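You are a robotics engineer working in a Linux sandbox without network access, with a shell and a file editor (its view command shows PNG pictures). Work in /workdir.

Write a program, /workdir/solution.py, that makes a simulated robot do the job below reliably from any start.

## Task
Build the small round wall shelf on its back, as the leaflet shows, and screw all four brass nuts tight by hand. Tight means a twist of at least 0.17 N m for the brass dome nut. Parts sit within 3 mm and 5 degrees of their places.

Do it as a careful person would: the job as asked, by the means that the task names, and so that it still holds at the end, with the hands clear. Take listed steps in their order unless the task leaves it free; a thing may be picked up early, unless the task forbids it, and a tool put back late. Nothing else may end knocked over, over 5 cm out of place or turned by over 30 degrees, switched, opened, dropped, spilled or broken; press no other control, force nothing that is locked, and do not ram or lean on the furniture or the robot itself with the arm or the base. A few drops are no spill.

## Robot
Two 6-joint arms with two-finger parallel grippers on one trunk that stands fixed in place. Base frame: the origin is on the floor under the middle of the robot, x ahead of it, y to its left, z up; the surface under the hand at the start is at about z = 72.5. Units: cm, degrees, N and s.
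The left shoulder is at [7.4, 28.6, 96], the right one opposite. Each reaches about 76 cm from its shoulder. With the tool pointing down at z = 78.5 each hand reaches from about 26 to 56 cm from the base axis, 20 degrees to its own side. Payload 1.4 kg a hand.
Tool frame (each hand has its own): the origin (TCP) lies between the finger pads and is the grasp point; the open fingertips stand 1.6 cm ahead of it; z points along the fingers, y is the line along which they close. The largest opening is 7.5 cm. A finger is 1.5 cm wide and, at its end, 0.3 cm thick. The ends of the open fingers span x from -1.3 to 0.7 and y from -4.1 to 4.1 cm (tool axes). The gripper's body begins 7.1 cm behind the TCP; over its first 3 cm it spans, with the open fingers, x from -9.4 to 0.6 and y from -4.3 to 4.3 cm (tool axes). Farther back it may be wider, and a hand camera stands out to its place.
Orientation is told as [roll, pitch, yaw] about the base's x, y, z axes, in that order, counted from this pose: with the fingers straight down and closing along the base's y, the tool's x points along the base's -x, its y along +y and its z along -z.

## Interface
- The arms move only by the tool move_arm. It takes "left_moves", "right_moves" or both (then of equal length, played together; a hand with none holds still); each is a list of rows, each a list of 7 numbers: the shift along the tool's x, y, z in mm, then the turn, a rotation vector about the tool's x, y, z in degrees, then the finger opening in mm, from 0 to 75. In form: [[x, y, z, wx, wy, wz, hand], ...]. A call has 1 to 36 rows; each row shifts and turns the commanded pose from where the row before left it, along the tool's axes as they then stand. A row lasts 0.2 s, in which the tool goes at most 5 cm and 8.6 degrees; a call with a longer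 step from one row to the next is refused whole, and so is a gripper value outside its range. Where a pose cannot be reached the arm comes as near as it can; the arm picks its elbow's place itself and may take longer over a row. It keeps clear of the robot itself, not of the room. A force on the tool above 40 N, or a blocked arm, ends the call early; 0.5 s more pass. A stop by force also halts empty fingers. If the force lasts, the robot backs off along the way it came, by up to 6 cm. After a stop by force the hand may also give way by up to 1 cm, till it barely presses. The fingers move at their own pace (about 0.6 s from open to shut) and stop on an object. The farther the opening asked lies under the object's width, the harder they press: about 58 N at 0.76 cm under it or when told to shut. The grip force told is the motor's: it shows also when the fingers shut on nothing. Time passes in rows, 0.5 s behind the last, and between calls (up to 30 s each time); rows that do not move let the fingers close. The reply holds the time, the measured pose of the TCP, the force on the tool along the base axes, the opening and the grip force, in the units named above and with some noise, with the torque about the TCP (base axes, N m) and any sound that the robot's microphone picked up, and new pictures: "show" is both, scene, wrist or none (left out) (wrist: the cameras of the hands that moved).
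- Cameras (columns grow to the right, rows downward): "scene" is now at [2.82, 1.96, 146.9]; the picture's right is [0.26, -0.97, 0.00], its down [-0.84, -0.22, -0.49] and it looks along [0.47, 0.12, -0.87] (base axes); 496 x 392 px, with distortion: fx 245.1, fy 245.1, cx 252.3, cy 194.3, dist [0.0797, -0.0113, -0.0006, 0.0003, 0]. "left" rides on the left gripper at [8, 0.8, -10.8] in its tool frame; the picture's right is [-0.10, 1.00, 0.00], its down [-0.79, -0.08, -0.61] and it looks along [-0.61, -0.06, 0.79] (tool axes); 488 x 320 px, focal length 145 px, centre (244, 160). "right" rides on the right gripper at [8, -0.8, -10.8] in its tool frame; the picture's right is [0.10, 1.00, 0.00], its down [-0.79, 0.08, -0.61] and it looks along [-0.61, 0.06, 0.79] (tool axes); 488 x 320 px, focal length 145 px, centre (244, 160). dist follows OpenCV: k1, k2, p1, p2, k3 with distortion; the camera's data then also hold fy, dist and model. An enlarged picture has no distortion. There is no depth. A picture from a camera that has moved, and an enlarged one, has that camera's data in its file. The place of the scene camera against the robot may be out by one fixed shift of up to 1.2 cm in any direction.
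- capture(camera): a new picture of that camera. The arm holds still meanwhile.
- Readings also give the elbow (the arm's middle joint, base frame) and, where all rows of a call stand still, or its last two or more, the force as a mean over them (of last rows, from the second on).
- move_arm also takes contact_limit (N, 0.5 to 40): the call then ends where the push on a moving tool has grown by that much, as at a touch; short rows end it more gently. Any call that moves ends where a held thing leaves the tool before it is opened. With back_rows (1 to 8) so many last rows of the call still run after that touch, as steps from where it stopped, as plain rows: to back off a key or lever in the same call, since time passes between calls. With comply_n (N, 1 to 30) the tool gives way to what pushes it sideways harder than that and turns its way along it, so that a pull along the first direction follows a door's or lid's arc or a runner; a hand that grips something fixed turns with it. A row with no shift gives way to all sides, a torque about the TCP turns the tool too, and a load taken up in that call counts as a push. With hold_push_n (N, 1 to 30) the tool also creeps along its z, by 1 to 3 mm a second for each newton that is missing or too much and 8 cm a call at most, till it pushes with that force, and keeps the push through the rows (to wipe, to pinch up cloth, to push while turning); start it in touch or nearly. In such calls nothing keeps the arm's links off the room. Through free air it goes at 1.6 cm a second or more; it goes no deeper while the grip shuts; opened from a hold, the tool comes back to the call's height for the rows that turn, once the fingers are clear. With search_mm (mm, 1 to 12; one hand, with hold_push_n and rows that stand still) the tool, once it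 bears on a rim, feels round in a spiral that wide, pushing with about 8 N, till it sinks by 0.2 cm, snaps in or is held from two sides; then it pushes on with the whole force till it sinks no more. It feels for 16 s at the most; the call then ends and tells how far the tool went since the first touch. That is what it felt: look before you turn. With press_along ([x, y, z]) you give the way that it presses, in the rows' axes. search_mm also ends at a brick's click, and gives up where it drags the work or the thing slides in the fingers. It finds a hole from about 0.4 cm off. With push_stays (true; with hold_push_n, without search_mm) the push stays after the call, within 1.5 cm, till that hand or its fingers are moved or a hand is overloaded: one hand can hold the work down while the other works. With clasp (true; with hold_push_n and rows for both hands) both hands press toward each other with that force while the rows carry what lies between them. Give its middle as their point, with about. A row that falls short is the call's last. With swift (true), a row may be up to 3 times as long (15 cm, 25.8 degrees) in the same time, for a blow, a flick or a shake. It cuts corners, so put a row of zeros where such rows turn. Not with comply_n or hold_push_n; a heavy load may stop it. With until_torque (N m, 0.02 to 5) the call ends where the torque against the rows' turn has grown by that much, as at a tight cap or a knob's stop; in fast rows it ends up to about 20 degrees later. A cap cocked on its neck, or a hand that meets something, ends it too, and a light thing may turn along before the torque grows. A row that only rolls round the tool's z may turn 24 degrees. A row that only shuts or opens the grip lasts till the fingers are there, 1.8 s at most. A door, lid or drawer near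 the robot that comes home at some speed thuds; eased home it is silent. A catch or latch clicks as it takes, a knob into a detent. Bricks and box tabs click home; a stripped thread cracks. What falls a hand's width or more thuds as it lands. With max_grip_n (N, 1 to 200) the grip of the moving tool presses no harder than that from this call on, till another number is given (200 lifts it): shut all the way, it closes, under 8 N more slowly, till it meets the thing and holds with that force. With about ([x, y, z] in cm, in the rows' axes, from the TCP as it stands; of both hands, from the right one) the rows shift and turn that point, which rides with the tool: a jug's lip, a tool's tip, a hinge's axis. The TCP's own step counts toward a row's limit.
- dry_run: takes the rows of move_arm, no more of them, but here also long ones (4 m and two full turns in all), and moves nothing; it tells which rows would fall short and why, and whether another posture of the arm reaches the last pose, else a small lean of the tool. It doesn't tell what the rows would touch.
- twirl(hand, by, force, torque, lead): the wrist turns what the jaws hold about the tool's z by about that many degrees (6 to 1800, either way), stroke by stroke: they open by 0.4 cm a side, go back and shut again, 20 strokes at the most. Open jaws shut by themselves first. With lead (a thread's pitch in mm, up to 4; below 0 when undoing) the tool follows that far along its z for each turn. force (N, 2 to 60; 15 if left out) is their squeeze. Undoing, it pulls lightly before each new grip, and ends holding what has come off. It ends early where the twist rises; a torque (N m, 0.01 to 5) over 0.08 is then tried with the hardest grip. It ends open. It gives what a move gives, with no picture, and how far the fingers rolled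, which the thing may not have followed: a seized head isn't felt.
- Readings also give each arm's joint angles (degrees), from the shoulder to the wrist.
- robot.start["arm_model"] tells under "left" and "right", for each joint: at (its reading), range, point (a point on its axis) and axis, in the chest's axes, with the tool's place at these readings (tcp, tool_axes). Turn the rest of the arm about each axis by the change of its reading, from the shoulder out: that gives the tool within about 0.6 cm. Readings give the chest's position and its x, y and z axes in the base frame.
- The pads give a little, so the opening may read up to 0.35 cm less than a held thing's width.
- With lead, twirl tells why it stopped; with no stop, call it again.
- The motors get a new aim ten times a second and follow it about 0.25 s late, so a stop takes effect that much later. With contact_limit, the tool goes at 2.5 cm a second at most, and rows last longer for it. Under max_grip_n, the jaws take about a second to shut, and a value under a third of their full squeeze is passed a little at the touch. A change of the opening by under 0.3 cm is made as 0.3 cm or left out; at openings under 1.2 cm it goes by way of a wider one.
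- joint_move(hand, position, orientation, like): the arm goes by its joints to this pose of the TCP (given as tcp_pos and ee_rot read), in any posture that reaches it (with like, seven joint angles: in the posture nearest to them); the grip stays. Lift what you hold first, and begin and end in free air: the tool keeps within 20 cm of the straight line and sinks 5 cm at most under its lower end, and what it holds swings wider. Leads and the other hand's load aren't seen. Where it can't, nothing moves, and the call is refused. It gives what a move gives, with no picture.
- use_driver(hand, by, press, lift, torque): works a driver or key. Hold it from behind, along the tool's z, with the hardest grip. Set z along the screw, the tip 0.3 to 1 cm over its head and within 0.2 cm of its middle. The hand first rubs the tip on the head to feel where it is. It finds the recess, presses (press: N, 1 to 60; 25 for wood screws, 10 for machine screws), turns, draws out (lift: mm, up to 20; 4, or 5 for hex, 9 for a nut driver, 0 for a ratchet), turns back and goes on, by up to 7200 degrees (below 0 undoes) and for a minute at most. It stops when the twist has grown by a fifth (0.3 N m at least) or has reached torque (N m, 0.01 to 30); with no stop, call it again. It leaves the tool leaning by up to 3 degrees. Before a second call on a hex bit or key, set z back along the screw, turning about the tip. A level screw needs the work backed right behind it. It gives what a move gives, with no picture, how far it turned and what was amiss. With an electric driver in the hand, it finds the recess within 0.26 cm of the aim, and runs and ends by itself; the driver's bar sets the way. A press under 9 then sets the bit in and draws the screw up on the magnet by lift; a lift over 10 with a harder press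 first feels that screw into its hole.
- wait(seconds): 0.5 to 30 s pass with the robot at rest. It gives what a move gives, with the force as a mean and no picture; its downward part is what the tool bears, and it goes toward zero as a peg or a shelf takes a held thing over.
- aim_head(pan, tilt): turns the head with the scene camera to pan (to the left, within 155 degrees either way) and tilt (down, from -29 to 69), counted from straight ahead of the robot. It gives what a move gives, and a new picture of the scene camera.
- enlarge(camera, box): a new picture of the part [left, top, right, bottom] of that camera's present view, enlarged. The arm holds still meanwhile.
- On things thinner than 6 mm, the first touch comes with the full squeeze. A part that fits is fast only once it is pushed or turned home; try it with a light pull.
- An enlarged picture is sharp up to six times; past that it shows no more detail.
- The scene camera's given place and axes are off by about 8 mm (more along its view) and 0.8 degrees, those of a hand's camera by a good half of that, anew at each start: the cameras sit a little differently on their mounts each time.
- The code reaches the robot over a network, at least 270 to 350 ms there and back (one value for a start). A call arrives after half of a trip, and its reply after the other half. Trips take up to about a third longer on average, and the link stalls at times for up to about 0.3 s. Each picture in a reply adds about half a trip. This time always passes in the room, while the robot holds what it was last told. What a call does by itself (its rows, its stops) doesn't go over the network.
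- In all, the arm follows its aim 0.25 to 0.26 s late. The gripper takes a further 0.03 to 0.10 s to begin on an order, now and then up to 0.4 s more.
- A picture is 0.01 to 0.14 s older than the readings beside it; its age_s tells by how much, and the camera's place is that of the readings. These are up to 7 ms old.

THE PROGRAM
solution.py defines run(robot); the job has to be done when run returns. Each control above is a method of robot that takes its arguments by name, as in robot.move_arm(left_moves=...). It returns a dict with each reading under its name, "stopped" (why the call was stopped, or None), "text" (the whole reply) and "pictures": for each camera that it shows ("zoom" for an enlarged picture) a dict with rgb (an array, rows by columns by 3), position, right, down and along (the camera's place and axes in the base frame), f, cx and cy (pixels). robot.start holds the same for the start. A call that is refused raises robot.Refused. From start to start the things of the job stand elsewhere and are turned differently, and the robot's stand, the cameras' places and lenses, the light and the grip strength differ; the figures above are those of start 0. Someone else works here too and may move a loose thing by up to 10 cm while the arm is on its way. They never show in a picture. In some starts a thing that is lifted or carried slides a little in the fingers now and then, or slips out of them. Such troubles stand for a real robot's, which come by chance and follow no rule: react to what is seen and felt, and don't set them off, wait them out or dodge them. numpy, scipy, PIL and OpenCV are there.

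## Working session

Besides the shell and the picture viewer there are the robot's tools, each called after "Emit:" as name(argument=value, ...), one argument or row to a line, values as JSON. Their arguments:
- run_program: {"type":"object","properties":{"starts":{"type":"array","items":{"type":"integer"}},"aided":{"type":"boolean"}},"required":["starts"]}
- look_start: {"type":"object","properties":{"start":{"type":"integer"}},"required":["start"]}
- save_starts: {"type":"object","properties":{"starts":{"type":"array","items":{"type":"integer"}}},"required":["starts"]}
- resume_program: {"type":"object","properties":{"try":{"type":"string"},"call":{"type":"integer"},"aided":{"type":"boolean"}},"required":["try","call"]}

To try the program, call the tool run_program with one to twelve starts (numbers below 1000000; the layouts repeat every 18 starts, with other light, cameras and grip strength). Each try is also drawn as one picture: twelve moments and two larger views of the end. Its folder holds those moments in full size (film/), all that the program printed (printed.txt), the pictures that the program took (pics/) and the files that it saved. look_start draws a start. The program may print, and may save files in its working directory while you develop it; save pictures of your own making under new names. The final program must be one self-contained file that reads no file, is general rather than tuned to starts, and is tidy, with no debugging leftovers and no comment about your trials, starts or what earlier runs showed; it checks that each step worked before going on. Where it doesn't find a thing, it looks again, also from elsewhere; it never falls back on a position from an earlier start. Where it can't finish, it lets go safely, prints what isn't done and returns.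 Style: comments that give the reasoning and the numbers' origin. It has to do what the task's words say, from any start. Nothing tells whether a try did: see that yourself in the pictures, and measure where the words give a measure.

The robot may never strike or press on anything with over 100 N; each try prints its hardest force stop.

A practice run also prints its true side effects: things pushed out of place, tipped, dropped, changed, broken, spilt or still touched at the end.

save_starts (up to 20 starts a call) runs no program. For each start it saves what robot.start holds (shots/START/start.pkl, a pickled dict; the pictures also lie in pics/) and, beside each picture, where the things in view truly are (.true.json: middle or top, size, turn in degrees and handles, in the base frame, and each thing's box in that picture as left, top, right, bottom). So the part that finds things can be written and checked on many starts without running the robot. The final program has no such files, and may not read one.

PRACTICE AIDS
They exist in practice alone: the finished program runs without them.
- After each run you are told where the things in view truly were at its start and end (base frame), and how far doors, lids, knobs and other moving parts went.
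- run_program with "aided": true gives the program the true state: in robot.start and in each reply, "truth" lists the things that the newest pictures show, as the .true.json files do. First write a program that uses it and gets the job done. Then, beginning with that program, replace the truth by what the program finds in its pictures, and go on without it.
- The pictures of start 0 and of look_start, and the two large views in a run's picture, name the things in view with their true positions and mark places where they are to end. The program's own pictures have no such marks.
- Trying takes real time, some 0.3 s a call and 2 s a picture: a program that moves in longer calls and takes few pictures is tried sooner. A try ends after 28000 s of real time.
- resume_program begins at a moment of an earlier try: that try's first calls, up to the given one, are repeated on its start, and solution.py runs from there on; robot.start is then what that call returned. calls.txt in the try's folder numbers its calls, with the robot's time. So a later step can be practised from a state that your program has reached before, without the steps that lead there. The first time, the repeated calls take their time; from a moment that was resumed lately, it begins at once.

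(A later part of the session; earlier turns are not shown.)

Emit:
run_program(
  starts=[73,74,78,84,88,80,85,89,75,76,83,87],
  aided=true,
)

```text
start 73: the program ran to its end; ended at 1109 s after 787 calls; force stops 0; side effects: hoop collar3 is still touched; picture: runs/032_start73/film.png
truly, at the start (base frame, cm): front hoop middle [50.5, 38.0, 75.6], turned -90.0 degrees; long drilled plank middle [50.5, -23.5, 78.4], turned 180.0 degrees; short drilled plank middle [50.5, -17.0, 78.4], turned 180.0 degrees; white spacer middle [34.3, -35.4, 73.9], turned 166.0 degrees; white spacer middle [39.9, -27.5, 73.9], turned -7.0 degrees; white spacer middle [43.2, -29.9, 73.9], turned -178.0 degrees; brass dome nut middle [41.4, -33.5, 74.2], turned -86.0 degrees; brass dome nut middle [49.7, -35.2, 74.2], turned -176.0 degrees; brass dome nut middle [54.0, -35.5, 74.2], turned 90.0 degrees; brass dome nut middle [60.7, -33.7, 74.2], turned 61.0 degrees; back hoop middle [50.5, 4.0, 80.2], turned -90.0 degrees; hoop shelf job board middle [50.5, 8.0, 74.0], turned -90.0 degrees
truly, at the end (base frame, cm): front hoop middle [50.6, 38.0, 75.6], turned -90.0 degrees; long drilled plank middle [58.6, 2.0, 79.3], turned -101.0 degrees; short drilled plank middle [46.9, 4.4, 79.3], turned -101.0 degrees; white spacer middle [34.3, -35.4, 73.9], turned 166.0 degrees; white spacer middle [60.9, 12.6, 88.0], turned -6.0 degrees; white spacer middle [56.4, -8.9, 84.8], turned -163.0 degrees; brass dome nut middle [41.4, -33.5, 74.2], turned -86.0 degrees; brass dome nut middle [49.7, -35.2, 74.2], turned -176.0 degrees; brass dome nut middle [54.0, -35.5, 74.2], turned 90.0 degrees; brass dome nut middle [60.7, -33.7, 74.2], turned 61.0 degrees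; back hoop middle [53.7, 3.0, 80.2], turned -101.0 degrees; hoop shelf job board middle [50.6, 8.0, 74.0], turned -90.0 degrees; orange t-shirt middle [81.8, -2.6, 75.7], its own corners (two of the hem, then the upper outer ends) [[73.9, -3.0, 72.6], [81.1, -2.2, 72.6], [86.7, -12.4, 72.6], [76.3, 5.1, 72.6]], the middle of its top edge [90.2, -4.8, 73.0], 21% lying open; hoop shelf leaflet middle [93.7, 37.2, 85.8], turned -88.0 degrees
the far left spacer: it does not slide down
the far left spacer: a place is out of the left arm's reach
the far left spacer: a place is out of the left arm's reach
the far left spacer: a place is out of the left arm's reach
the far left spacer: a place is out of the left arm's reach
the far left spacer: a place is out of the left arm's reach
clearing the hands: a place is out of the left arm's reach
clearing the hands: a place is out of the left arm's reach
clearing the hands: a place is out of the left arm's reach
clearing the hands: a place is out of the left arm's reach
clearing the hands: a place is out of the left arm's reach
clearing the hands: a place is out of the left arm's reach
Not done: the far left spacer, the near left spacer, the front hoop, the far right nut, the near right nut, the far left nut, the near left nut, the last check of the nuts, clearing the hands

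start 74: the program ran to its end; ended at 3354 s after 1627 calls; force stops 0; side effects: none; picture: runs/032_start74/film.png
truly, at the start (base frame, cm): front hoop middle [50.5, 38.0, 75.6], turned -90.0 degrees; long drilled plank middle [50.5, -23.5, 78.4], turned 180.0 degrees; short drilled plank middle [50.5, -17.0, 78.4], turned 180.0 degrees; white spacer middle [42.3, -30.8, 73.9], turned 126.0 degrees; white spacer middle [31.9, -25.1, 73.2], turned -87.0 degrees; white spacer middle [39.5, -26.5, 73.9], turned 134.0 degrees; brass dome nut middle [40.0, -35.5, 74.2], turned 90.0 degrees; brass dome nut middle [47.0, -35.5, 74.2], turned 90.0 degrees; brass dome nut middle [54.0, -35.5, 74.2], turned 90.0 degrees; brass dome nut middle [58.7, -34.7, 74.2], turned -133.0 degrees; back hoop middle [50.5, 4.0, 80.2], turned -90.0 degrees; hoop shelf job board middle [50.5, 8.0, 74.0], turned -90.0 degrees
truly, at the end (base frame, cm): front hoop middle [50.6, 1.9, 85.7], turned -95.0 degrees; long drilled plank middle [55.6, 1.5, 79.3], turned -94.0 degrees; short drilled plank middle [43.7, 2.5, 79.3], turned -95.0 degrees; white spacer middle [42.9, -6.9, 84.8], turned 154.0 degrees; white spacer middle [44.4, 11.8, 84.8], turned 4.0 degrees; white spacer middle [56.4, 12.7, 84.8], turned 178.0 degrees; white spacer middle [54.8, -9.6, 84.8], turned 105.0 degrees; brass dome nut middle [43.0, -6.9, 87.0], turned -155.0 degrees; brass dome nut middle [54.8, -9.6, 87.0], turned 166.0 degrees; brass dome nut middle [56.5, 12.7, 87.0], turned 176.0 degrees; brass dome nut middle [44.4, 11.8, 87.0], turned -2.0 degrees
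the far right nut: the shelf has moved, and the strokes no longer suit it
The shelf is built and its four nuts are tight.

start 78: the program ran to its end; ended at 3288 s after 1594 calls; force stops 0; side effects: none; picture: runs/032_start78/film.png
truly, at the start (base frame, cm): front hoop middle [50.5, 43.0, 75.6], turned -90.0 degrees; long drilled plank middle [50.5, -18.5, 78.4], turned 180.0 degrees; short drilled plank middle [50.5, -12.0, 78.4], turned 180.0 degrees; white spacer middle [32.3, -19.4, 73.0], turned -117.0 degrees; white spacer middle [39.7, -21.5, 73.9], turned 92.0 degrees; brass dome nut middle [34.0, -29.2, 74.2], turned 14.0 degrees; brass dome nut middle [47.2, -25.4, 74.2], turned 84.0 degrees; brass dome nut middle [54.0, -30.5, 74.2], turned 90.0 degrees; brass dome nut middle [61.0, -30.5, 74.2], turned 90.0 degrees; back hoop middle [50.5, 9.0, 80.2], turned -90.0 degrees; hoop shelf job board middle [50.5, 13.0, 74.0], turned -90.0 degrees
truly, at the end (base frame, cm): front hoop middle [51.2, 9.1, 85.7], turned -94.0 degrees; long drilled plank middle [56.2, 8.7, 79.3], turned -93.0 degrees; short drilled plank middle [44.3, 9.5, 79.3], turned -93.0 degrees; white spacer middle [55.6, -2.4, 84.8], turned -56.0 degrees; white spacer middle [43.7, 0.0, 84.8], turned 42.0 degrees; white spacer middle [44.8, 18.9, 84.8], turned 126.0 degrees; brass dome nut middle [56.9, 20.0, 87.0], turned 70.0 degrees; brass dome nut middle [43.7, 0.1, 87.0], turned 171.0 degrees; brass dome nut middle [44.8, 18.8, 87.0], turned -126.0 degrees; brass dome nut middle [55.6, -2.4, 87.0], turned 148.0 degrees
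the far right spacer: the part or the back hoop is not where it was
the far left nut: the hand does not come up from the nut
the last check of the nuts: the hand does not come up from the nut
The shelf is built and its four nuts are tight.

start 84: the program ran to its end; ended at 3255 s after 1597 calls; force stops 0; side effects: none; picture: runs/032_start84/film.png
truly, at the start (base frame, cm): front hoop middle [50.5, 43.0, 75.6], turned -90.0 degrees; long drilled plank middle [50.5, -18.5, 78.4], turned 180.0 degrees; short drilled plank middle [50.5, -12.0, 78.4], turned 180.0 degrees; white spacer middle [43.1, -21.7, 73.9], turned -40.0 degrees; white spacer middle [36.6, -30.2, 73.9], turned 13.0 degrees; white spacer middle [59.0, -23.6, 73.9], turned -56.0 degrees; white spacer middle [50.8, -26.8, 73.9], turned 175.0 degrees; brass dome nut middle [40.6, -28.6, 74.2], turned 63.0 degrees; brass dome nut middle [47.0, -30.5, 74.2], turned 90.0 degrees; brass dome nut middle [51.1, -30.5, 74.2], turned -162.0 degrees; brass dome nut middle [61.0, -30.5, 74.2], turned 90.0 degrees; back hoop middle [50.5, 9.0, 80.2], turned -90.0 degrees; hoop shelf job board middle [50.5, 13.0, 74.0], turned -90.0 degrees
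truly, at the end (base frame, cm): front hoop middle [50.3, 8.9, 85.7], turned -91.0 degrees; long drilled plank middle [55.2, 8.7, 79.3], turned -91.0 degrees; short drilled plank middle [43.2, 8.9, 79.3], turned -91.0 degrees; white spacer middle [43.1, -0.4, 84.8], turned 51.0 degrees; white spacer middle [43.5, 18.4, 84.8], turned 5.0 degrees; white spacer middle [55.1, -2.4, 84.8], turned -162.0 degrees; brass dome nut middle [43.1, -0.4, 87.0], turned 160.0 degrees; brass dome nut middle [55.5, 20.0, 87.0], turned -154.0 degrees; brass dome nut middle [55.1, -2.4, 87.0], turned -99.0 degrees; brass dome nut middle [43.5, 18.4, 87.0], turned -133.0 degrees
the far left nut: a part slipped out of the fingers
The shelf is built and its four nuts are tight.

start 88: the program ran to its end; ended at 2983 s after 1377 calls; force stops 0; side effects: none; picture: runs/032_start88/film.png
truly, at the start (base frame, cm): front hoop middle [35.5, 48.0, 75.6], turned -90.0 degrees; long drilled plank middle [35.5, -13.5, 78.4], turned -180.0 degrees; short drilled plank middle [35.5, -7.0, 78.4], turned -180.0 degrees; white spacer middle [35.9, -19.2, 73.9], turned 83.0 degrees; white spacer middle [22.3, -16.6, 73.9], turned -66.0 degrees; white spacer middle [45.3, -16.6, 73.9], turned -116.0 degrees; white spacer middle [43.8, -20.2, 73.9], turned -87.0 degrees; brass dome nut middle [17.7, -20.3, 73.9], turned -25.0 degrees; brass dome nut middle [32.0, -25.5, 74.2], turned 90.0 degrees; brass dome nut middle [39.0, -25.5, 74.2], turned 90.0 degrees; brass dome nut middle [45.6, -24.2, 74.2], turned 126.0 degrees; back hoop middle [35.5, 14.0, 80.2], turned -90.0 degrees; hoop shelf job board middle [35.5, 18.0, 74.0], turned -90.0 degrees; checked duster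 middle [66.5, -17.7, 74.6], its own corners [[64.1, -19.3, 72.6], [69.2, -9.0, 72.6], [69.1, -13.6, 76.9], [57.9, -28.7, 72.6]], 21% lying open; orange t-shirt middle [66.8, 7.4, 75.7], its own corners (two of the hem, then the upper outer ends) [[58.9, 7.0, 72.6], [66.1, 7.8, 72.6], [71.7, -2.4, 72.6], [61.3, 15.1, 72.6]], the middle of its top edge [75.2, 5.2, 73.0], 21% lying open
truly, at the end (base frame, cm): front hoop middle [34.4, 14.7, 85.7], turned -90.0 degrees; long drilled plank middle [39.4, 14.6, 79.3], turned -90.0 degrees; short drilled plank middle [27.5, 14.8, 79.3], turned -90.0 degrees; white spacer middle [27.5, 5.3, 84.8], turned 122.0 degrees; white spacer middle [27.4, 24.1, 84.8], turned -29.0 degrees; white spacer middle [39.5, 3.5, 84.8], turned -59.0 degrees; brass dome nut middle [27.4, 24.1, 87.0], turned 8.0 degrees; brass dome nut middle [39.4, 25.9, 87.0], turned -134.0 degrees; brass dome nut middle [27.4, 5.3, 87.0], turned -147.0 degrees; brass dome nut middle [39.4, 3.5, 87.0], turned -138.0 degrees
The shelf is built and its four nuts are tight.

start 80: the program ran to its end; ended at 2925 s after 1405 calls; force stops 0; side effects: none; picture: runs/032_start80/film.png
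truly, at the start (base frame, cm): front hoop middle [40.5, 38.0, 75.6], turned -90.0 degrees; long drilled plank middle [40.5, -23.5, 78.4], turned -180.0 degrees; short drilled plank middle [40.5, -17.0, 78.4], turned -180.0 degrees; white spacer middle [40.4, -32.0, 73.9], turned -41.0 degrees; brass dome nut middle [25.6, -28.6, 74.2], turned 115.0 degrees; brass dome nut middle [35.8, -33.9, 74.2], turned -166.0 degrees; brass dome nut middle [44.0, -35.5, 74.2], turned 90.0 degrees; brass dome nut middle [49.7, -35.6, 74.2], turned 67.0 degrees; back hoop middle [40.5, 4.0, 80.2], turned -90.0 degrees; hoop shelf job board middle [40.5, 8.0, 74.0], turned -90.0 degrees
truly, at the end (base frame, cm): front hoop middle [40.4, 3.7, 85.7], turned -93.0 degrees; long drilled plank middle [45.4, 3.5, 79.3], turned -92.0 degrees; short drilled plank middle [33.5, 4.0, 79.3], turned -92.0 degrees; white spacer middle [45.0, -7.6, 84.8], turned -79.0 degrees; white spacer middle [33.1, -5.4, 84.8], turned 2.0 degrees; brass dome nut middle [45.8, 14.7, 87.0], turned -132.0 degrees; brass dome nut middle [33.1, -5.4, 87.0], turned -44.0 degrees; brass dome nut middle [33.8, 13.4, 87.0], turned 177.0 degrees; brass dome nut middle [45.0, -7.7, 87.0], turned 171.0 degrees
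The shelf is built and its four nuts are tight.

start 85: the program ran to its end; ended at 2869 s after 1310 calls; force stops 0; side effects: none; picture: runs/032_start85/film.png
truly, at the start (base frame, cm): front hoop middle [40.5, 43.0, 75.6], turned -90.0 degrees; long drilled plank middle [40.5, -18.5, 78.4], turned 180.0 degrees; short drilled plank middle [40.5, -12.0, 78.4], turned 180.0 degrees; white spacer middle [24.1, -23.5, 73.9], turned 147.0 degrees; white spacer middle [47.7, -21.4, 73.9], turned 72.0 degrees; white spacer middle [46.5, -26.9, 73.9], turned -164.0 degrees; white spacer middle [35.7, -24.5, 73.9], turned -127.0 degrees; brass dome nut middle [27.0, -32.0, 74.2], turned 123.0 degrees; brass dome nut middle [34.6, -31.1, 74.2], turned -13.0 degrees; brass dome nut middle [44.0, -30.5, 74.2], turned 90.0 degrees; brass dome nut middle [51.0, -30.5, 74.2], turned 90.0 degrees; back hoop middle [40.5, 9.0, 80.2], turned -90.0 degrees; hoop shelf job board middle [40.5, 13.0, 74.0], turned -90.0 degrees
truly, at the end (base frame, cm): front hoop middle [40.3, 8.9, 85.7], turned -89.0 degrees; long drilled plank middle [45.3, 8.9, 79.3], turned -90.0 degrees; short drilled plank middle [33.3, 8.9, 79.3], turned -90.0 degrees; white spacer middle [45.3, 20.2, 84.8], turned -156.0 degrees; white spacer middle [45.4, -2.3, 84.8], turned -127.0 degrees; white spacer middle [33.3, -0.6, 84.8], turned -90.0 degrees; brass dome nut middle [33.3, 18.3, 87.0], turned -15.0 degrees; brass dome nut middle [45.3, 20.2, 87.0], turned 175.0 degrees; brass dome nut middle [33.4, -0.5, 87.0], turned -139.0 degrees; brass dome nut middle [45.4, -2.2, 87.0], turned -172.0 degrees
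The shelf is built and its four nuts are tight.

start 89: the program ran to its end; ended at 3092 s after 1503 calls; force stops 0; side effects: none; picture: runs/032_start89/film.png
truly, at the start (base frame, cm): front hoop middle [45.5, 43.0, 75.6], turned -90.0 degrees; long drilled plank middle [45.5, -18.5, 78.4], turned 180.0 degrees; short drilled plank middle [45.5, -12.0, 78.4], turned 180.0 degrees; white spacer middle [30.6, -25.8, 73.9], turned -121.0 degrees; brass dome nut middle [31.4, -30.4, 74.2], turned 49.0 degrees; brass dome nut middle [39.0, -23.5, 74.2], turned 62.0 degrees; brass dome nut middle [49.0, -30.5, 74.2], turned 90.0 degrees; brass dome nut middle [56.0, -30.5, 74.2], turned 90.0 degrees; back hoop middle [45.5, 9.0, 80.2], turned -90.0 degrees; hoop shelf job board middle [45.5, 13.0, 74.0], turned -90.0 degrees
truly, at the end (base frame, cm): front hoop middle [45.1, 9.0, 85.7], turned -89.0 degrees; long drilled plank middle [50.1, 9.0, 79.3], turned -89.0 degrees; short drilled plank middle [38.1, 9.0, 79.3], turned -89.0 degrees; white spacer middle [38.0, 18.4, 84.8], turned -74.0 degrees; white spacer middle [50.3, -2.2, 84.8], turned 102.0 degrees; white spacer middle [38.2, -0.5, 84.8], turned 176.0 degrees; brass dome nut middle [38.3, -0.5, 87.0], turned 180.0 degrees; brass dome nut middle [50.3, -2.1, 87.0], turned 129.0 degrees; brass dome nut middle [50.0, 20.3, 87.0], turned -94.0 degrees; brass dome nut middle [38.0, 18.3, 87.0], turned -132.0 degrees
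The shelf is built and its four nuts are tight.

start 75: the program ran to its end; ended at 2917 s after 1326 calls; force stops 0; side effects: none; picture: runs/032_start75/film.png
truly, at the start (base frame, cm): front hoop middle [40.5, 38.0, 75.6], turned -90.0 degrees; long drilled plank middle [40.5, -23.5, 78.4], turned 180.0 degrees; short drilled plank middle [40.5, -17.0, 78.4], turned 180.0 degrees; white spacer middle [56.5, -32.0, 73.9], turned -35.0 degrees; white spacer middle [26.1, -36.5, 73.9], turned 71.0 degrees; white spacer middle [22.6, -31.2, 73.2], turned 93.0 degrees; white spacer middle [34.7, -28.8, 73.9], turned 112.0 degrees; brass dome nut middle [30.0, -35.5, 74.2], turned 90.0 degrees; brass dome nut middle [36.3, -33.5, 74.2], turned 148.0 degrees; brass dome nut middle [44.0, -35.5, 74.2], turned 90.0 degrees; brass dome nut middle [51.0, -35.5, 74.2], turned 90.0 degrees; back hoop middle [40.5, 4.0, 80.2], turned -90.0 degrees; hoop shelf job board middle [40.5, 8.0, 74.0], turned -90.0 degrees; checked duster middle [71.5, -27.7, 74.6], its own corners [[69.1, -29.3, 72.6], [74.2, -19.0, 72.6], [74.1, -23.6, 76.9], [62.9, -38.7, 72.6]], 21% lying open
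truly, at the end (base frame, cm): front hoop middle [40.1, 4.0, 85.7], turned -87.0 degrees; long drilled plank middle [45.1, 4.1, 79.3], turned -88.0 degrees; short drilled plank middle [33.1, 3.6, 79.3], turned -88.0 degrees; white spacer middle [45.6, -7.1, 84.8], turned 6.0 degrees; white spacer middle [44.7, 15.3, 84.8], turned -94.0 degrees; white spacer middle [32.8, 13.0, 84.8], turned 82.0 degrees; white spacer middle [33.5, -5.8, 84.8], turned 158.0 degrees; brass dome nut middle [32.8, 13.1, 87.0], turned 130.0 degrees; brass dome nut middle [33.5, -5.7, 87.0], turned -82.0 degrees; brass dome nut middle [44.7, 15.4, 87.0], turned -56.0 degrees; brass dome nut middle [45.6, -7.0, 87.0], turned -152.0 degrees
the near left nut: the hand does not come up from the nut
The shelf is built and its four nuts are tight.

start 76: the program ran to its end; ended at 2830 s after 1286 calls; force stops 0; side effects: none; picture: runs/032_start76/film.png
truly, at the start (base frame, cm): front hoop middle [35.5, 43.0, 75.6], turned -90.0 degrees; long drilled plank middle [35.5, -18.5, 78.4], turned 180.0 degrees; short drilled plank middle [35.5, -12.0, 78.4], turned 180.0 degrees; white spacer middle [28.9, -24.6, 73.9], turned 67.0 degrees; white spacer middle [25.2, -23.3, 73.9], turned 180.0 degrees; white spacer middle [36.0, -25.3, 73.9], turned 101.0 degrees; white spacer middle [35.1, -21.6, 73.9], turned -82.0 degrees; brass dome nut middle [21.0, -25.2, 74.2], turned -130.0 degrees; brass dome nut middle [27.8, -31.3, 74.2], turned 164.0 degrees; brass dome nut middle [39.0, -30.5, 74.2], turned 90.0 degrees; brass dome nut middle [46.0, -30.5, 74.2], turned 90.0 degrees; back hoop middle [35.5, 9.0, 80.2], turned -90.0 degrees; hoop shelf job board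 middle [35.5, 13.0, 74.0], turned -90.0 degrees; checked duster middle [66.5, -22.7, 74.6], its own corners [[64.1, -24.3, 72.6], [69.2, -14.0, 72.6], [69.1, -18.6, 76.9], [57.9, -33.7, 72.6]], 21% lying open; orange t-shirt middle [66.8, 2.4, 75.7], its own corners (two of the hem, then the upper outer ends) [[58.9, 2.0, 72.6], [66.1, 2.8, 72.6], [71.7, -7.4, 72.6], [61.3, 10.1, 72.6]], the middle of its top edge [75.2, 0.2, 73.0], 21% lying open
truly, at the end (base frame, cm): front hoop middle [35.6, 9.0, 85.7], turned -90.0 degrees; long drilled plank middle [40.6, 8.9, 79.3], turned -90.0 degrees; short drilled plank middle [28.7, 9.0, 79.3], turned -90.0 degrees; white spacer middle [40.6, -2.2, 84.8], turned 131.0 degrees; white spacer middle [28.7, -0.4, 84.8], turned -48.0 degrees; brass dome nut middle [40.6, 20.2, 87.0], turned -94.0 degrees; brass dome nut middle [28.6, 18.4, 87.0], turned -16.0 degrees; brass dome nut middle [28.6, -0.4, 87.0], turned -144.0 degrees; brass dome nut middle [40.6, -2.2, 87.0], turned -155.0 degrees
The shelf is built and its four nuts are tight.

start 83: the program ran to its end; ended at 3231 s after 1512 calls; force stops 0; side effects: none; picture: runs/032_start83/film.png
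truly, at the start (base frame, cm): front hoop middle [35.5, 33.0, 75.6], turned -90.0 degrees; long drilled plank middle [35.5, -28.5, 78.4], turned 180.0 degrees; short drilled plank middle [35.5, -22.0, 78.4], turned 180.0 degrees; white spacer middle [20.2, -32.1, 73.9], turned 100.0 degrees; white spacer middle [41.0, -31.5, 73.9], turned 1.0 degrees; white spacer middle [36.4, -32.8, 73.9], turned -104.0 degrees; white spacer middle [51.5, -36.4, 73.9], turned 5.0 degrees; brass dome nut middle [27.5, -37.4, 74.2], turned -79.0 degrees; brass dome nut middle [32.0, -40.5, 74.2], turned 90.0 degrees; brass dome nut middle [38.1, -40.6, 74.2], turned -123.0 degrees; brass dome nut middle [42.8, -39.5, 74.2], turned -176.0 degrees; back hoop middle [35.5, -1.0, 80.2], turned -90.0 degrees; hoop shelf job board middle [35.5, 3.0, 74.0], turned -90.0 degrees; checked duster middle [66.5, -32.7, 74.6], its own corners [[64.1, -34.3, 72.6], [69.2, -24.0, 72.6], [69.1, -28.6, 76.9], [57.9, -43.7, 72.6]], 21% lying open; orange t-shirt middle [66.8, -7.6, 75.7], its own corners (two of the hem, then the upper outer ends) [[58.9, -8.0, 72.6], [66.1, -7.2, 72.6], [71.7, -17.4, 72.6], [61.3, 0.1, 72.6]], the middle of its top edge [75.2, -9.8, 73.0], 21% lying open
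truly, at the end (base frame, cm): front hoop middle [35.5, -1.2, 85.7], turned -88.0 degrees; long drilled plank middle [40.6, -1.0, 79.3], turned -89.0 degrees; short drilled plank middle [28.5, -1.3, 79.3], turned -88.0 degrees; white spacer middle [28.3, 8.0, 84.8], turned 125.0 degrees; white spacer middle [28.8, -10.8, 84.8], turned -59.0 degrees; white spacer middle [40.8, -12.2, 84.8], turned 44.0 degrees; brass dome nut middle [28.3, 8.1, 87.0], turned 44.0 degrees; brass dome nut middle [40.3, 10.2, 87.0], turned -161.0 degrees; brass dome nut middle [40.8, -12.2, 87.0], turned -8.0 degrees; brass dome nut middle [28.8, -10.7, 87.0], turned -43.0 degrees; dragonfly plaque middle [47.5, 80.0, 76.9], turned -94.0 degrees
The shelf is built and its four nuts are tight.

start 87: the program ran to its end; ended at 3010 s after 1419 calls; force stops 0; side effects: none; picture: runs/032_start87/film.png
truly, at the start (base frame, cm): front hoop middle [35.5, 38.0, 75.6], turned -90.0 degrees; long drilled plank middle [35.5, -23.5, 78.4], turned 180.0 degrees; short drilled plank middle [35.5, -17.0, 78.4], turned 180.0 degrees; white spacer middle [26.3, -33.4, 73.9], turned -149.0 degrees; white spacer middle [35.5, -29.8, 73.9], turned 173.0 degrees; white spacer middle [23.3, -29.6, 73.9], turned 13.0 degrees; white spacer middle [42.4, -27.9, 73.9], turned -54.0 degrees; brass dome nut middle [21.0, -37.0, 74.2], turned -70.0 degrees; brass dome nut middle [32.0, -35.5, 74.2], turned 90.0 degrees; brass dome nut middle [39.0, -35.5, 74.2], turned 90.0 degrees; brass dome nut middle [43.8, -34.9, 74.2], turned -70.0 degrees; back hoop middle [35.5, 4.0, 80.2], turned -90.0 degrees; hoop shelf job board middle [35.5, 8.0, 74.0], turned -90.0 degrees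; checked duster middle [66.5, -27.7, 74.6], its own corners [[64.1, -29.3, 72.6], [69.2, -19.0, 72.6], [69.1, -23.6, 76.9], [57.9, -38.7, 72.6]], 21% lying open; orange t-shirt middle [66.8, -2.6, 75.7], its own corners (two of the hem, then the upper outer ends) [[58.9, -3.0, 72.6], [66.1, -2.2, 72.6], [71.7, -12.4, 72.6], [61.3, 5.1, 72.6]], the middle of its top edge [75.2, -4.8, 73.0], 21% lying open
truly, at the end (base frame, cm): front hoop middle [34.9, 3.8, 85.7], turned -89.0 degrees; long drilled plank middle [39.9, 3.8, 79.3], turned -89.0 degrees; short drilled plank middle [28.0, 3.8, 79.3], turned -89.0 degrees; white spacer middle [40.1, -7.3, 84.8], turned -157.0 degrees; white spacer middle [28.1, -5.7, 84.8], turned -10.0 degrees; brass dome nut middle [27.8, 13.1, 87.0], turned 4.0 degrees; brass dome nut middle [39.7, 15.1, 87.0], turned 177.0 degrees; brass dome nut middle [28.1, -5.7, 87.0], turned -134.0 degrees; brass dome nut middle [40.1, -7.3, 87.0], turned 45.0 degrees; dragonfly plaque middle [47.5, 85.0, 76.9], turned -94.0 degrees
the far right nut: a part slipped out of the fingers
The shelf is built and its four nuts are tight.
```

```bash
cd /workdir; grep -v -E "settle|step |fit[0-9]{4}|loose" runs/032_start73/notes.txt | awk '/CHECKPOINT the near right spacer/{f=1} f' | cut -c1-230 | head -120
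```

```text
[247 390s 607] CHECKPOINT the near right spacer
[247 390s 608] stances left (0, 1) {20: (30, -18, 90), 25: (20, -18, 120), 30: (23, -18, 120), 35: (26, -18, 120), 40: (28, -18, 120), 45: (30, -18, 120)}
[248 390s 611] travel right [-57.7  19.   82.   77.   90.  -17. ] room 2.8
[249 400s 615] travel left [54.27 59.1  66.93 10.55 88.65 -0.25] room 3.0
[252 411s 623] identify spacer 0.94 tilt 0 [ 41.55 -22.16  73.92] [-0.  0.  1.]
[252 411s 623] direct left yaw -26 lean 45 cost 18 [ 41.55 -22.16  73.92] room 0.96 [ 59.65  67.64  59.24  14.92 112.07  27.11]
[252 411s 623] travel left [ 59.6   64.88  59.    17.92 112.04  27.07] room 2.9
[258 423s 633] width 1.4
[259 423s 634] in hand [ 0.44 -0.01  1.44] height 0.01 tilt 0.1
[260 426s 638] travel left [15.9  26.86 97.52 10.37 87.95 -0.3 ] room 2.6
[270 442s 664] pre [ 0.01  0.   -0.13  0.26  0.51 -0.06] bias [ 0.01 -0.45 -0.3   0.17 -0.02  0.14]
[273 446s 672] DIP to 0.8 push 0 [0.63] rel [-0.16  0.05 -0.03  0.27  0.05] lack [-0.02  0.19  0.02  0.    0.02  0.03]
[276 450s 683] DIP to 1.5 push 0 [0.82] rel [-0.14  0.09  0.1   0.5   0.1 ] lack [ 0.02  0.72  0.09 -0.   -0.05  0.06]
[279 457s 706] DIP to 1.5 push 2 [0.81] rel [-0.02  0.05 -0.45  0.47  0.52] lack [ 0.11  0.67  0.05  0.35  0.13 -0.59]
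[279 457s 706] SNAG 0.809048083940155
[293 473s 756] pre [ 0.04 -0.04 -0.05  0.11 -0.08  0.22] bias [ 0.03 -0.45 -0.18 -1.04 -0.55  0.24]
[296 477s 770] DIP to 1.6 push 0 [0.79] rel [-0.09  0.05 -0.14 -0.07 -0.21] lack [-0.05  0.8   0.05  0.21 -0.01 -0.02]
[299 484s 796] DIP to 1.6 push 2 [0.78] rel [-0.08  0.06 -0.78 -0.54  1.26] lack [ 0.08  0.46  0.01  1.6   0.12 -0.68]
[302 488s 812] DIP to 1.7 push 0 [0.79] rel [-0.07  0.06 -0.73 -0.46  1.28] lack [ 0.01  0.96  0.07 -0.01  0.    0.  ]
[305 495s 839] DIP to 1.7 push 2 [0.77] rel [-0.11  0.07 -1.43 -1.25  2.73] lack [ 0.09  0.44  0.03  1.93  0.2  -0.44]
[305 495s 839] SNAG 0.7720251412089851
[311 499s 865] pre [-0.   -0.03  0.2  -0.54 -0.27 -0.1 ] bias [ 0.03 -0.45 -0.18 -1.04 -0.55  0.24]
[314 505s 879] DIP to 1.6 push 0 [0.81] rel [-0.11  0.13  0.52  0.23  0.14] lack [0.09 0.74 0.06 0.11 0.02 0.04]
[317 512s 905] DIP to 1.6 push 2 [0.8] rel [-0.13  0.08 -0.46 -0.52  1.29] lack [ 0.08  0.31  0.03  1.71  0.53 -0.4 ]
[320 516s 920] DIP to 1.7 push 0 [0.81] rel [-0.12  0.08 -0.49 -0.42  1.32] lack [ 0.01  0.94  0.04  0.05  0.07 -0.03]
[323 523s 945] DIP to 1.7 push 2 [0.79] rel [-0.17  0.1  -1.45 -1.28  3.32] lack [ 0.21  0.38  0.03  2.04  0.58 -0.3 ]
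[323 523s 945] SNAG 0.7938965369723832
[337 540s 1000] pre [ 0.08 -0.08  0.12 -0.3  -0.73  0.98] bias [ 0.03 -0.45 -0.24 -2.09 -0.94  0.39]
[340 543s 1013] DIP to 1.6 push 0 [0.86] rel [-0.1   0.11  0.19  0.54 -0.87] lack [ 0.04  0.68  0.06  0.21  0.   -0.06]
[343 550s 1038] DIP to 1.6 push 2 [0.82] rel [-0.18  0.12 -0.75 -0.55  0.71] lack [ 0.06  0.16 -0.01  2.3   0.46 -0.55]
[346 554s 1053] DIP to 1.7 push 0 [0.82] rel [-0.2   0.12 -0.79 -0.52  0.91] lack [-0.02  0.94 -0.    0.08  0.01 -0.09]
[349 561s 1076] DIP to 1.7 push 2 [0.82] rel [-0.25  0.17 -2.   -1.55  1.32] lack [ 0.21  0.24  0.03  2.35  0.66 -0.68]
[349 561s 1076] SNAG 0.8158737473182782
[357 570s 1105] pre [-0.01  0.01  0.12  0.41 -0.36  5.22] bias [ 0.03 -0.45 -0.44 -1.46 -0.74  0.25]
[360 574s 1117] DIP to 1.6 push 0 [0.91] rel [-0.03  0.11 -0.4   0.25 -5.39] lack [ 0.01  0.61  0.1   0.1  -0.01  0.02]
[363 581s 1137] DIP to 1.6 push 2 [0.9] rel [-0.05  0.13 -1.48 -0.46 -2.43] lack [ 0.16  0.23  0.03  1.75  0.6  -0.61]
[366 586s 1149] DIP to 1.8 push 0 [0.92] rel [-0.01  0.12 -1.53 -0.41  0.29] lack [ 0.04  0.9   0.07 -0.02  0.08 -0.02]
[369 592s 1168] DIP to 1.8 push 2 [0.83] rel [-0.3   0.22 -2.49 -1.2   3.54] lack [ 0.08  0.23  0.1   2.2   0.45 -0.46]
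[369 592s 1168] SNAG 0.8259754303212361
[376 601s 1193] pre [-0.02 -0.04 -0.08 -0.27 -0.12  0.55] bias [ 0.03 -0.45 -0.44 -1.3  -0.92  0.52]
[379 605s 1203] DIP to 1.6 push 0 [0.91] rel [-0.15  0.08  0.2  -0.07 -0.42] lack [0.01 0.59 0.05 0.23 0.03 0.03]
[382 612s 1221] DIP to 1.6 push 2 [0.84] rel [-0.3   0.21 -0.94 -0.54 -1.38] lack [ 0.18  0.29  0.01  1.67  0.6  -0.73]
[385 616s 1232] DIP to 1.7 push 0 [0.84] rel [-0.32  0.23 -0.98 -0.45 -1.35] lack [ 0.01  0.88  0.05  0.02 -0.02 -0.12]
[385 616s 1232] SNAG 0
[403 639s 1263] pre [ 0.02 -0.04 -0.09  0.1   1.3  -5.14] bias [-0.14 -0.45 -0.38  0.11 -0.05  0.2 ]
[406 643s 1270] DIP to 0.8 push 0 [0.07] rel [-0.02  0.07 -0.07 -1.43  5.28] lack [0.06 0.61 0.08 0.12 0.07 0.  ]
[409 647s 1281] DIP to 0.8 push 2 [0.04] rel [ 0.16  0.04 -0.16 -1.92  5.21] lack [ 0.02  0.54  0.01  0.69 -0.01 -0.02]
[409 647s 1281] SNAG 0
[416 654s 1296] pre [-0.02 -0.    0.1   0.05  1.11 -4.42] bias [-0.13 -0.52 -0.43  0.1  -0.14  0.21]
[419 658s 1304] DIP to 0.8 push 0 [0.1] rel [-0.03  0.04 -0.04 -1.1   4.35] lack [ 0.01  0.57  0.16 -0.05  0.03  0.02]
[422 662s 1314] DIP to 0.8 push 2 [0.08] rel [ 0.07 -0.04 -0.11 -1.4   4.22] lack [-0.04  0.57  0.04  0.43 -0.01  0.01]
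[422 662s 1314] SNAG 0
[431 672s 1332] pre [ 0.03 -0.03 -0.13  0.11  0.65 -3.98] bias [-0.14 -0.58 -0.51  0.25  0.05  0.18]
[434 676s 1340] DIP to 0.8 push 0 [0.1] rel [-0.07  0.01 -0.1  -0.65  4.09] lack [-0.01  0.56  0.1   0.01  0.03  0.02]
[437 679s 1350] DIP to 0.8 push 2 [0.09] rel [-0.05  0.02 -0.12 -0.7   4.13] lack [0.01 0.67 0.01 0.12 0.   0.  ]
[437 679s 1350] SNAG 0
[458 705s 1392] pre [-0.01 -0.03 -0.08  0.31  1.32 -3.41] bias [-0.11 -0.31 -0.21  0.04  0.16  0.16]
[461 709s 1401] DIP to 0.8 push 0 [-0.] rel [ 0.03  0.13 -0.37 -1.52  3.58] lack [ 0.    0.67  0.06  0.19 -0.01  0.01]
[464 713s 1410] DIP to 0.8 push 2 [-0.03] rel [ 0.25  0.08 -0.57 -2.15  3.44] lack [-0.01  0.56  0.    0.89  0.05  0.01]
[464 713s 1410] SNAG 0
[472 722s 1430] pre [-0.01 -0.04  0.04  0.01  0.55 -2.63] bias [-0.07 -0.38 -0.21  0.33 -0.15  0.13]
[475 726s 1439] DIP to 0.8 push 0 [0.06] rel [-0.11  0.02 -0.04 -0.57  2.81] lack [-0.04  0.66  0.1  -0.04  0.02  0.  ]
[478 730s 1448] DIP to 0.8 push 2 [0.04] rel [ 0.08 -0.03 -0.19 -1.13  2.89] lack [-0.05  0.53  0.02  0.72 -0.02 -0.  ]
[478 730s 1448] SNAG 0
[485 737s 1461] pre [ 0.02  0.04 -0.03  0.13  0.71 -2.78] bias [-0.06 -0.51 -0.24  0.09 -0.    0.27]
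[488 741s 1469] DIP to 0.8 push 0 [0.07] rel [ 0.01 -0.01 -0.16 -0.72  2.87] lack [ 0.03  0.65  0.05 -0.01  0.03  0.03]
[491 744s 1479] DIP to 0.8 push 2 [0.04] rel [ 0.19 -0.06 -0.31 -1.19  2.96] lack [-0.01  0.56  0.01  0.63 -0.02 -0.03]
[491 744s 1479] SNAG 0
[506 762s 1504] pre [-0.02 -0.01 -0.14 -0.22 -0.03 -2.27] bias [-0.05 -0.47 -0.24  0.3  -0.32  0.02]
[509 765s 1511] DIP to 0.8 push 0 [0.71] rel [-0.36  0.25  0.51  0.72  2.34] lack [-0.09  0.02  0.02 -0.05 -0.09  0.03]
[509 765s 1511] SNAG 0
[519 779s 1533] pre [-0.01 -0.01  0.05  0.1   0.22 -1.36] bias [-0.1  -0.26 -0.31  0.09 -0.16  0.07]
[522 782s 1544] DIP to 0.8 push 0 [0.05] rel [-0.01 -0.1  -0.15 -0.4   1.39] lack [-0.04  0.65  0.    0.19 -0.01 -0.01]
[525 786s 1556] DIP to 0.8 push 2 [0.02] rel [ 0.24 -0.17 -0.34 -1.11  1.42] lack [-0.01  0.44  0.07  0.87  0.01  0.05]
[525 786s 1556] SNAG 0
[533 795s 1574] pre [ 0.02 -0.01  0.09 -0.32  0.11 -3.33] bias [-0.13 -0.27 -0.35 -0.03 -0.26  0.18]
[536 799s 1583] DIP to 0.8 push 0 [0.07] rel [ 0.07  0.11  0.28 -0.26  3.27] lack [-0.01  0.6   0.04  0.16  0.04  0.01]
[539 803s 1591] DIP to 0.8 push 2 [0.05] rel [ 0.33  0.03  0.06 -0.97  3.25] lack [-0.01  0.47  0.03  0.89  0.01 -0.  ]
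[539 803s 1591] SNAG 0
[547 812s 1607] pre [-0.02 -0.    0.09 -0.73 -1.15 -2.21] bias [-0.11 -0.44 -0.31  0.1  -0.26  0.05]
[550 816s 1614] DIP to 0.8 push 0 [0.14] rel [-0.19 -0.    0.8   1.15  2.23] lack [-0.1   0.56  0.07  0.02 -0.1  -0.01]
[553 820s 1620] DIP to 0.8 push 2 [0.83] rel [-0.32  0.11  1.08  1.64  2.31] lack [ 0.   -0.13  0.01  0.27 -0.13  0.03]
[556 824s 1627] DIP to 1.7 push 0 [1.38] rel [-0.42  0.17  1.28  1.99  2.34] lack [-0.    0.2   0.1   0.22 -0.1  -0.02]
[556 824s 1627] SNAG 0
[566 837s 1647] pre [ 0.01 -0.04 -0.06  0.48  1.27 -3.47] bias [-0.17 -0.43  0.04 -0.15 -0.16 -0.08]
[569 841s 1655] DIP to 0.8 push 0 [0.02] rel [-0.05  0.06 -0.5  -1.4   3.47] lack [ 0.02  0.69  0.05  0.06 -0.01  0.02]
[572 845s 1666] DIP to 0.8 push 2 [-0.01] rel [ 0.21 -0.01 -0.71 -2.12  3.46] lack [-0.02  0.53 -0.02  0.97  0.   -0.  ]
[572 845s 1666] SNAG 0
[580 853s 1682] pre [ 0.02 -0.02  0.02  0.23  1.07 -3.43] bias [-0.18 -0.4  -0.02 -0.15 -0.33  0.22]
[583 857s 1689] DIP to 0.8 push 0 [0.04] rel [-0.04  0.05 -0.33 -1.36  3.46] lack [ 0.04  0.62 -0.    0.31 -0.01 -0.02]
[586 861s 1697] DIP to 0.8 push 2 [0.02] rel [ 0.22 -0.02 -0.5  -2.    3.41] lack [0.02 0.49 0.1  0.81 0.01 0.01]
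[586 861s 1697] SNAG 0
[598 875s 1720] pre [ 0.01  0.04 -0.2   0.6   1.22 -2.25] bias [-0.21 -0.3   0.03 -0.4  -0.08  0.02]
[601 879s 1727] DIP to 0.8 push 0 [0.04] rel [ 0.01 -0.08 -0.66 -1.53  2.25] lack [ 0.01  0.58  0.06  0.32 -0.01  0.07]
[604 883s 1736] DIP to 0.8 push 2 [0.] rel [ 0.29 -0.17 -0.89 -2.37  2.18] lack [-0.    0.49 -0.01  1.09  0.01  0.03]
[604 883s 1736] SNAG 0
[614 895s 1750] pre [ 0.   -0.02  0.1   0.27  1.16 -3.66] bias [-0.22 -0.31 -0.01 -0.32 -0.18  0.32]
[617 899s 1756] DIP to 0.8 push 0 [0.05] rel [ 0.06  0.11 -0.32 -1.35  3.72] lack [ 0.03  0.59  0.09  0.18 -0.06 -0.02]
[620 903s 1764] DIP to 0.8 push 2 [0.01] rel [ 0.36  0.05 -0.55 -2.22  3.7 ] lack [ 0.01  0.46  0.02  1.14 -0.03 -0.  ]
[620 903s 1764] SNAG 0
[629 913s 1782] pre [ 0.    0.02  0.05 -0.17  0.09 -2.29] bias [-0.22 -0.49 -0.38 -0.34 -0.33  0.11]
[632 917s 1791] DIP to 0.8 push 0 [0.07] rel [-0.15 -0.01  0.13 -0.09  2.43] lack [ 0.02  0.68  0.01  0.04 -0.   -0.05]
[635 921s 1801] DIP to 0.8 push 2 [0.1] rel [-0.13  0.02  0.12 -0.08  2.48] lack [0.05 0.68 0.01 0.08 0.02 0.01]
[635 921s 1801] SNAG 0
[644 932s 1819] pre [-0.01 -0.04 -0.09  0.02  0.59 -2.18] bias [-0.25 -0.17 -0.41  0.01 -0.37  0.03]
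[647 936s 1826] DIP to 0.8 push 0 [0.04] rel [ 0.09  0.05 -0.12 -0.79  2.23] lack [0.05 0.64 0.03 0.22 0.06 0.  ]
[650 940s 1837] DIP to 0.8 push 2 [0.02] rel [ 0.34 -0.   -0.32 -1.42  2.23] lack [0.01 0.49 0.09 0.79 0.02 0.  ]
[650 940s 1837] SNAG 0
[660 952s 1859] pre [-0.02 -0.02 -0.07 -0.68 -0.88 -1.57] bias [-0.24 -0.25 -0.19  0.15 -0.18  0.25]
[663 956s 1865] DIP to 0.8 push 0 [0.41] rel [-0.25  0.21  0.74  1.26  1.62] lack [ 0.02  0.36 -0.01  0.    0.04 -0.01]
[666 959s 1874] DIP to 1.3 push 0 [0.81] rel [-0.37  0.23  0.83  1.63  1.61] lack [-0.01  0.42  0.04  0.06 -0.01 -0.02]
[666 959s 1874] SNAG 0
[675 971s 1894] pre [-0.   -0.   -0.09 -0.04  0.18 -1.41] bias [-0.24 -0.37 -0.25  0.12 -0.28  0.3 ]
[678 974s 1904] DIP to 0.8 push 0 [0.08] rel [-0.1   0.07  0.05 -0.16  1.45] lack [ 0.03  0.66 -0.    0.   -0.01  0.01]
[681 978s 1916] DIP to 0.8 push 2 [0.09] rel [-0.13  0.1   0.08 -0.05  1.48] lack [ 0.    0.73  0.01 -0.09 -0.01  0.01]
[681 978s 1916] SNAG 0
[694 995s 1942] pre [-0.04  0.   -0.16  0.6   1.26 -1.07] bias [-0.23 -0.3  -0.24 -0.35 -0.29  0.19]
[697 998s 1951] DIP to 0.8 push 0 [0.02] rel [-0.03  0.06 -0.64 -1.46  1.09] lack [ 0.02  0.64  0.03  0.17 -0.    0.  ]
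[700 1002s 1961] DIP to 0.8 push 2 [-0.] rel [ 0.26  0.   -0.83 -2.24  1.1 ] lack [-0.    0.49  0.02  1.01 -0.02 -0.02]
[700 1002s 1961] SNAG 0
```

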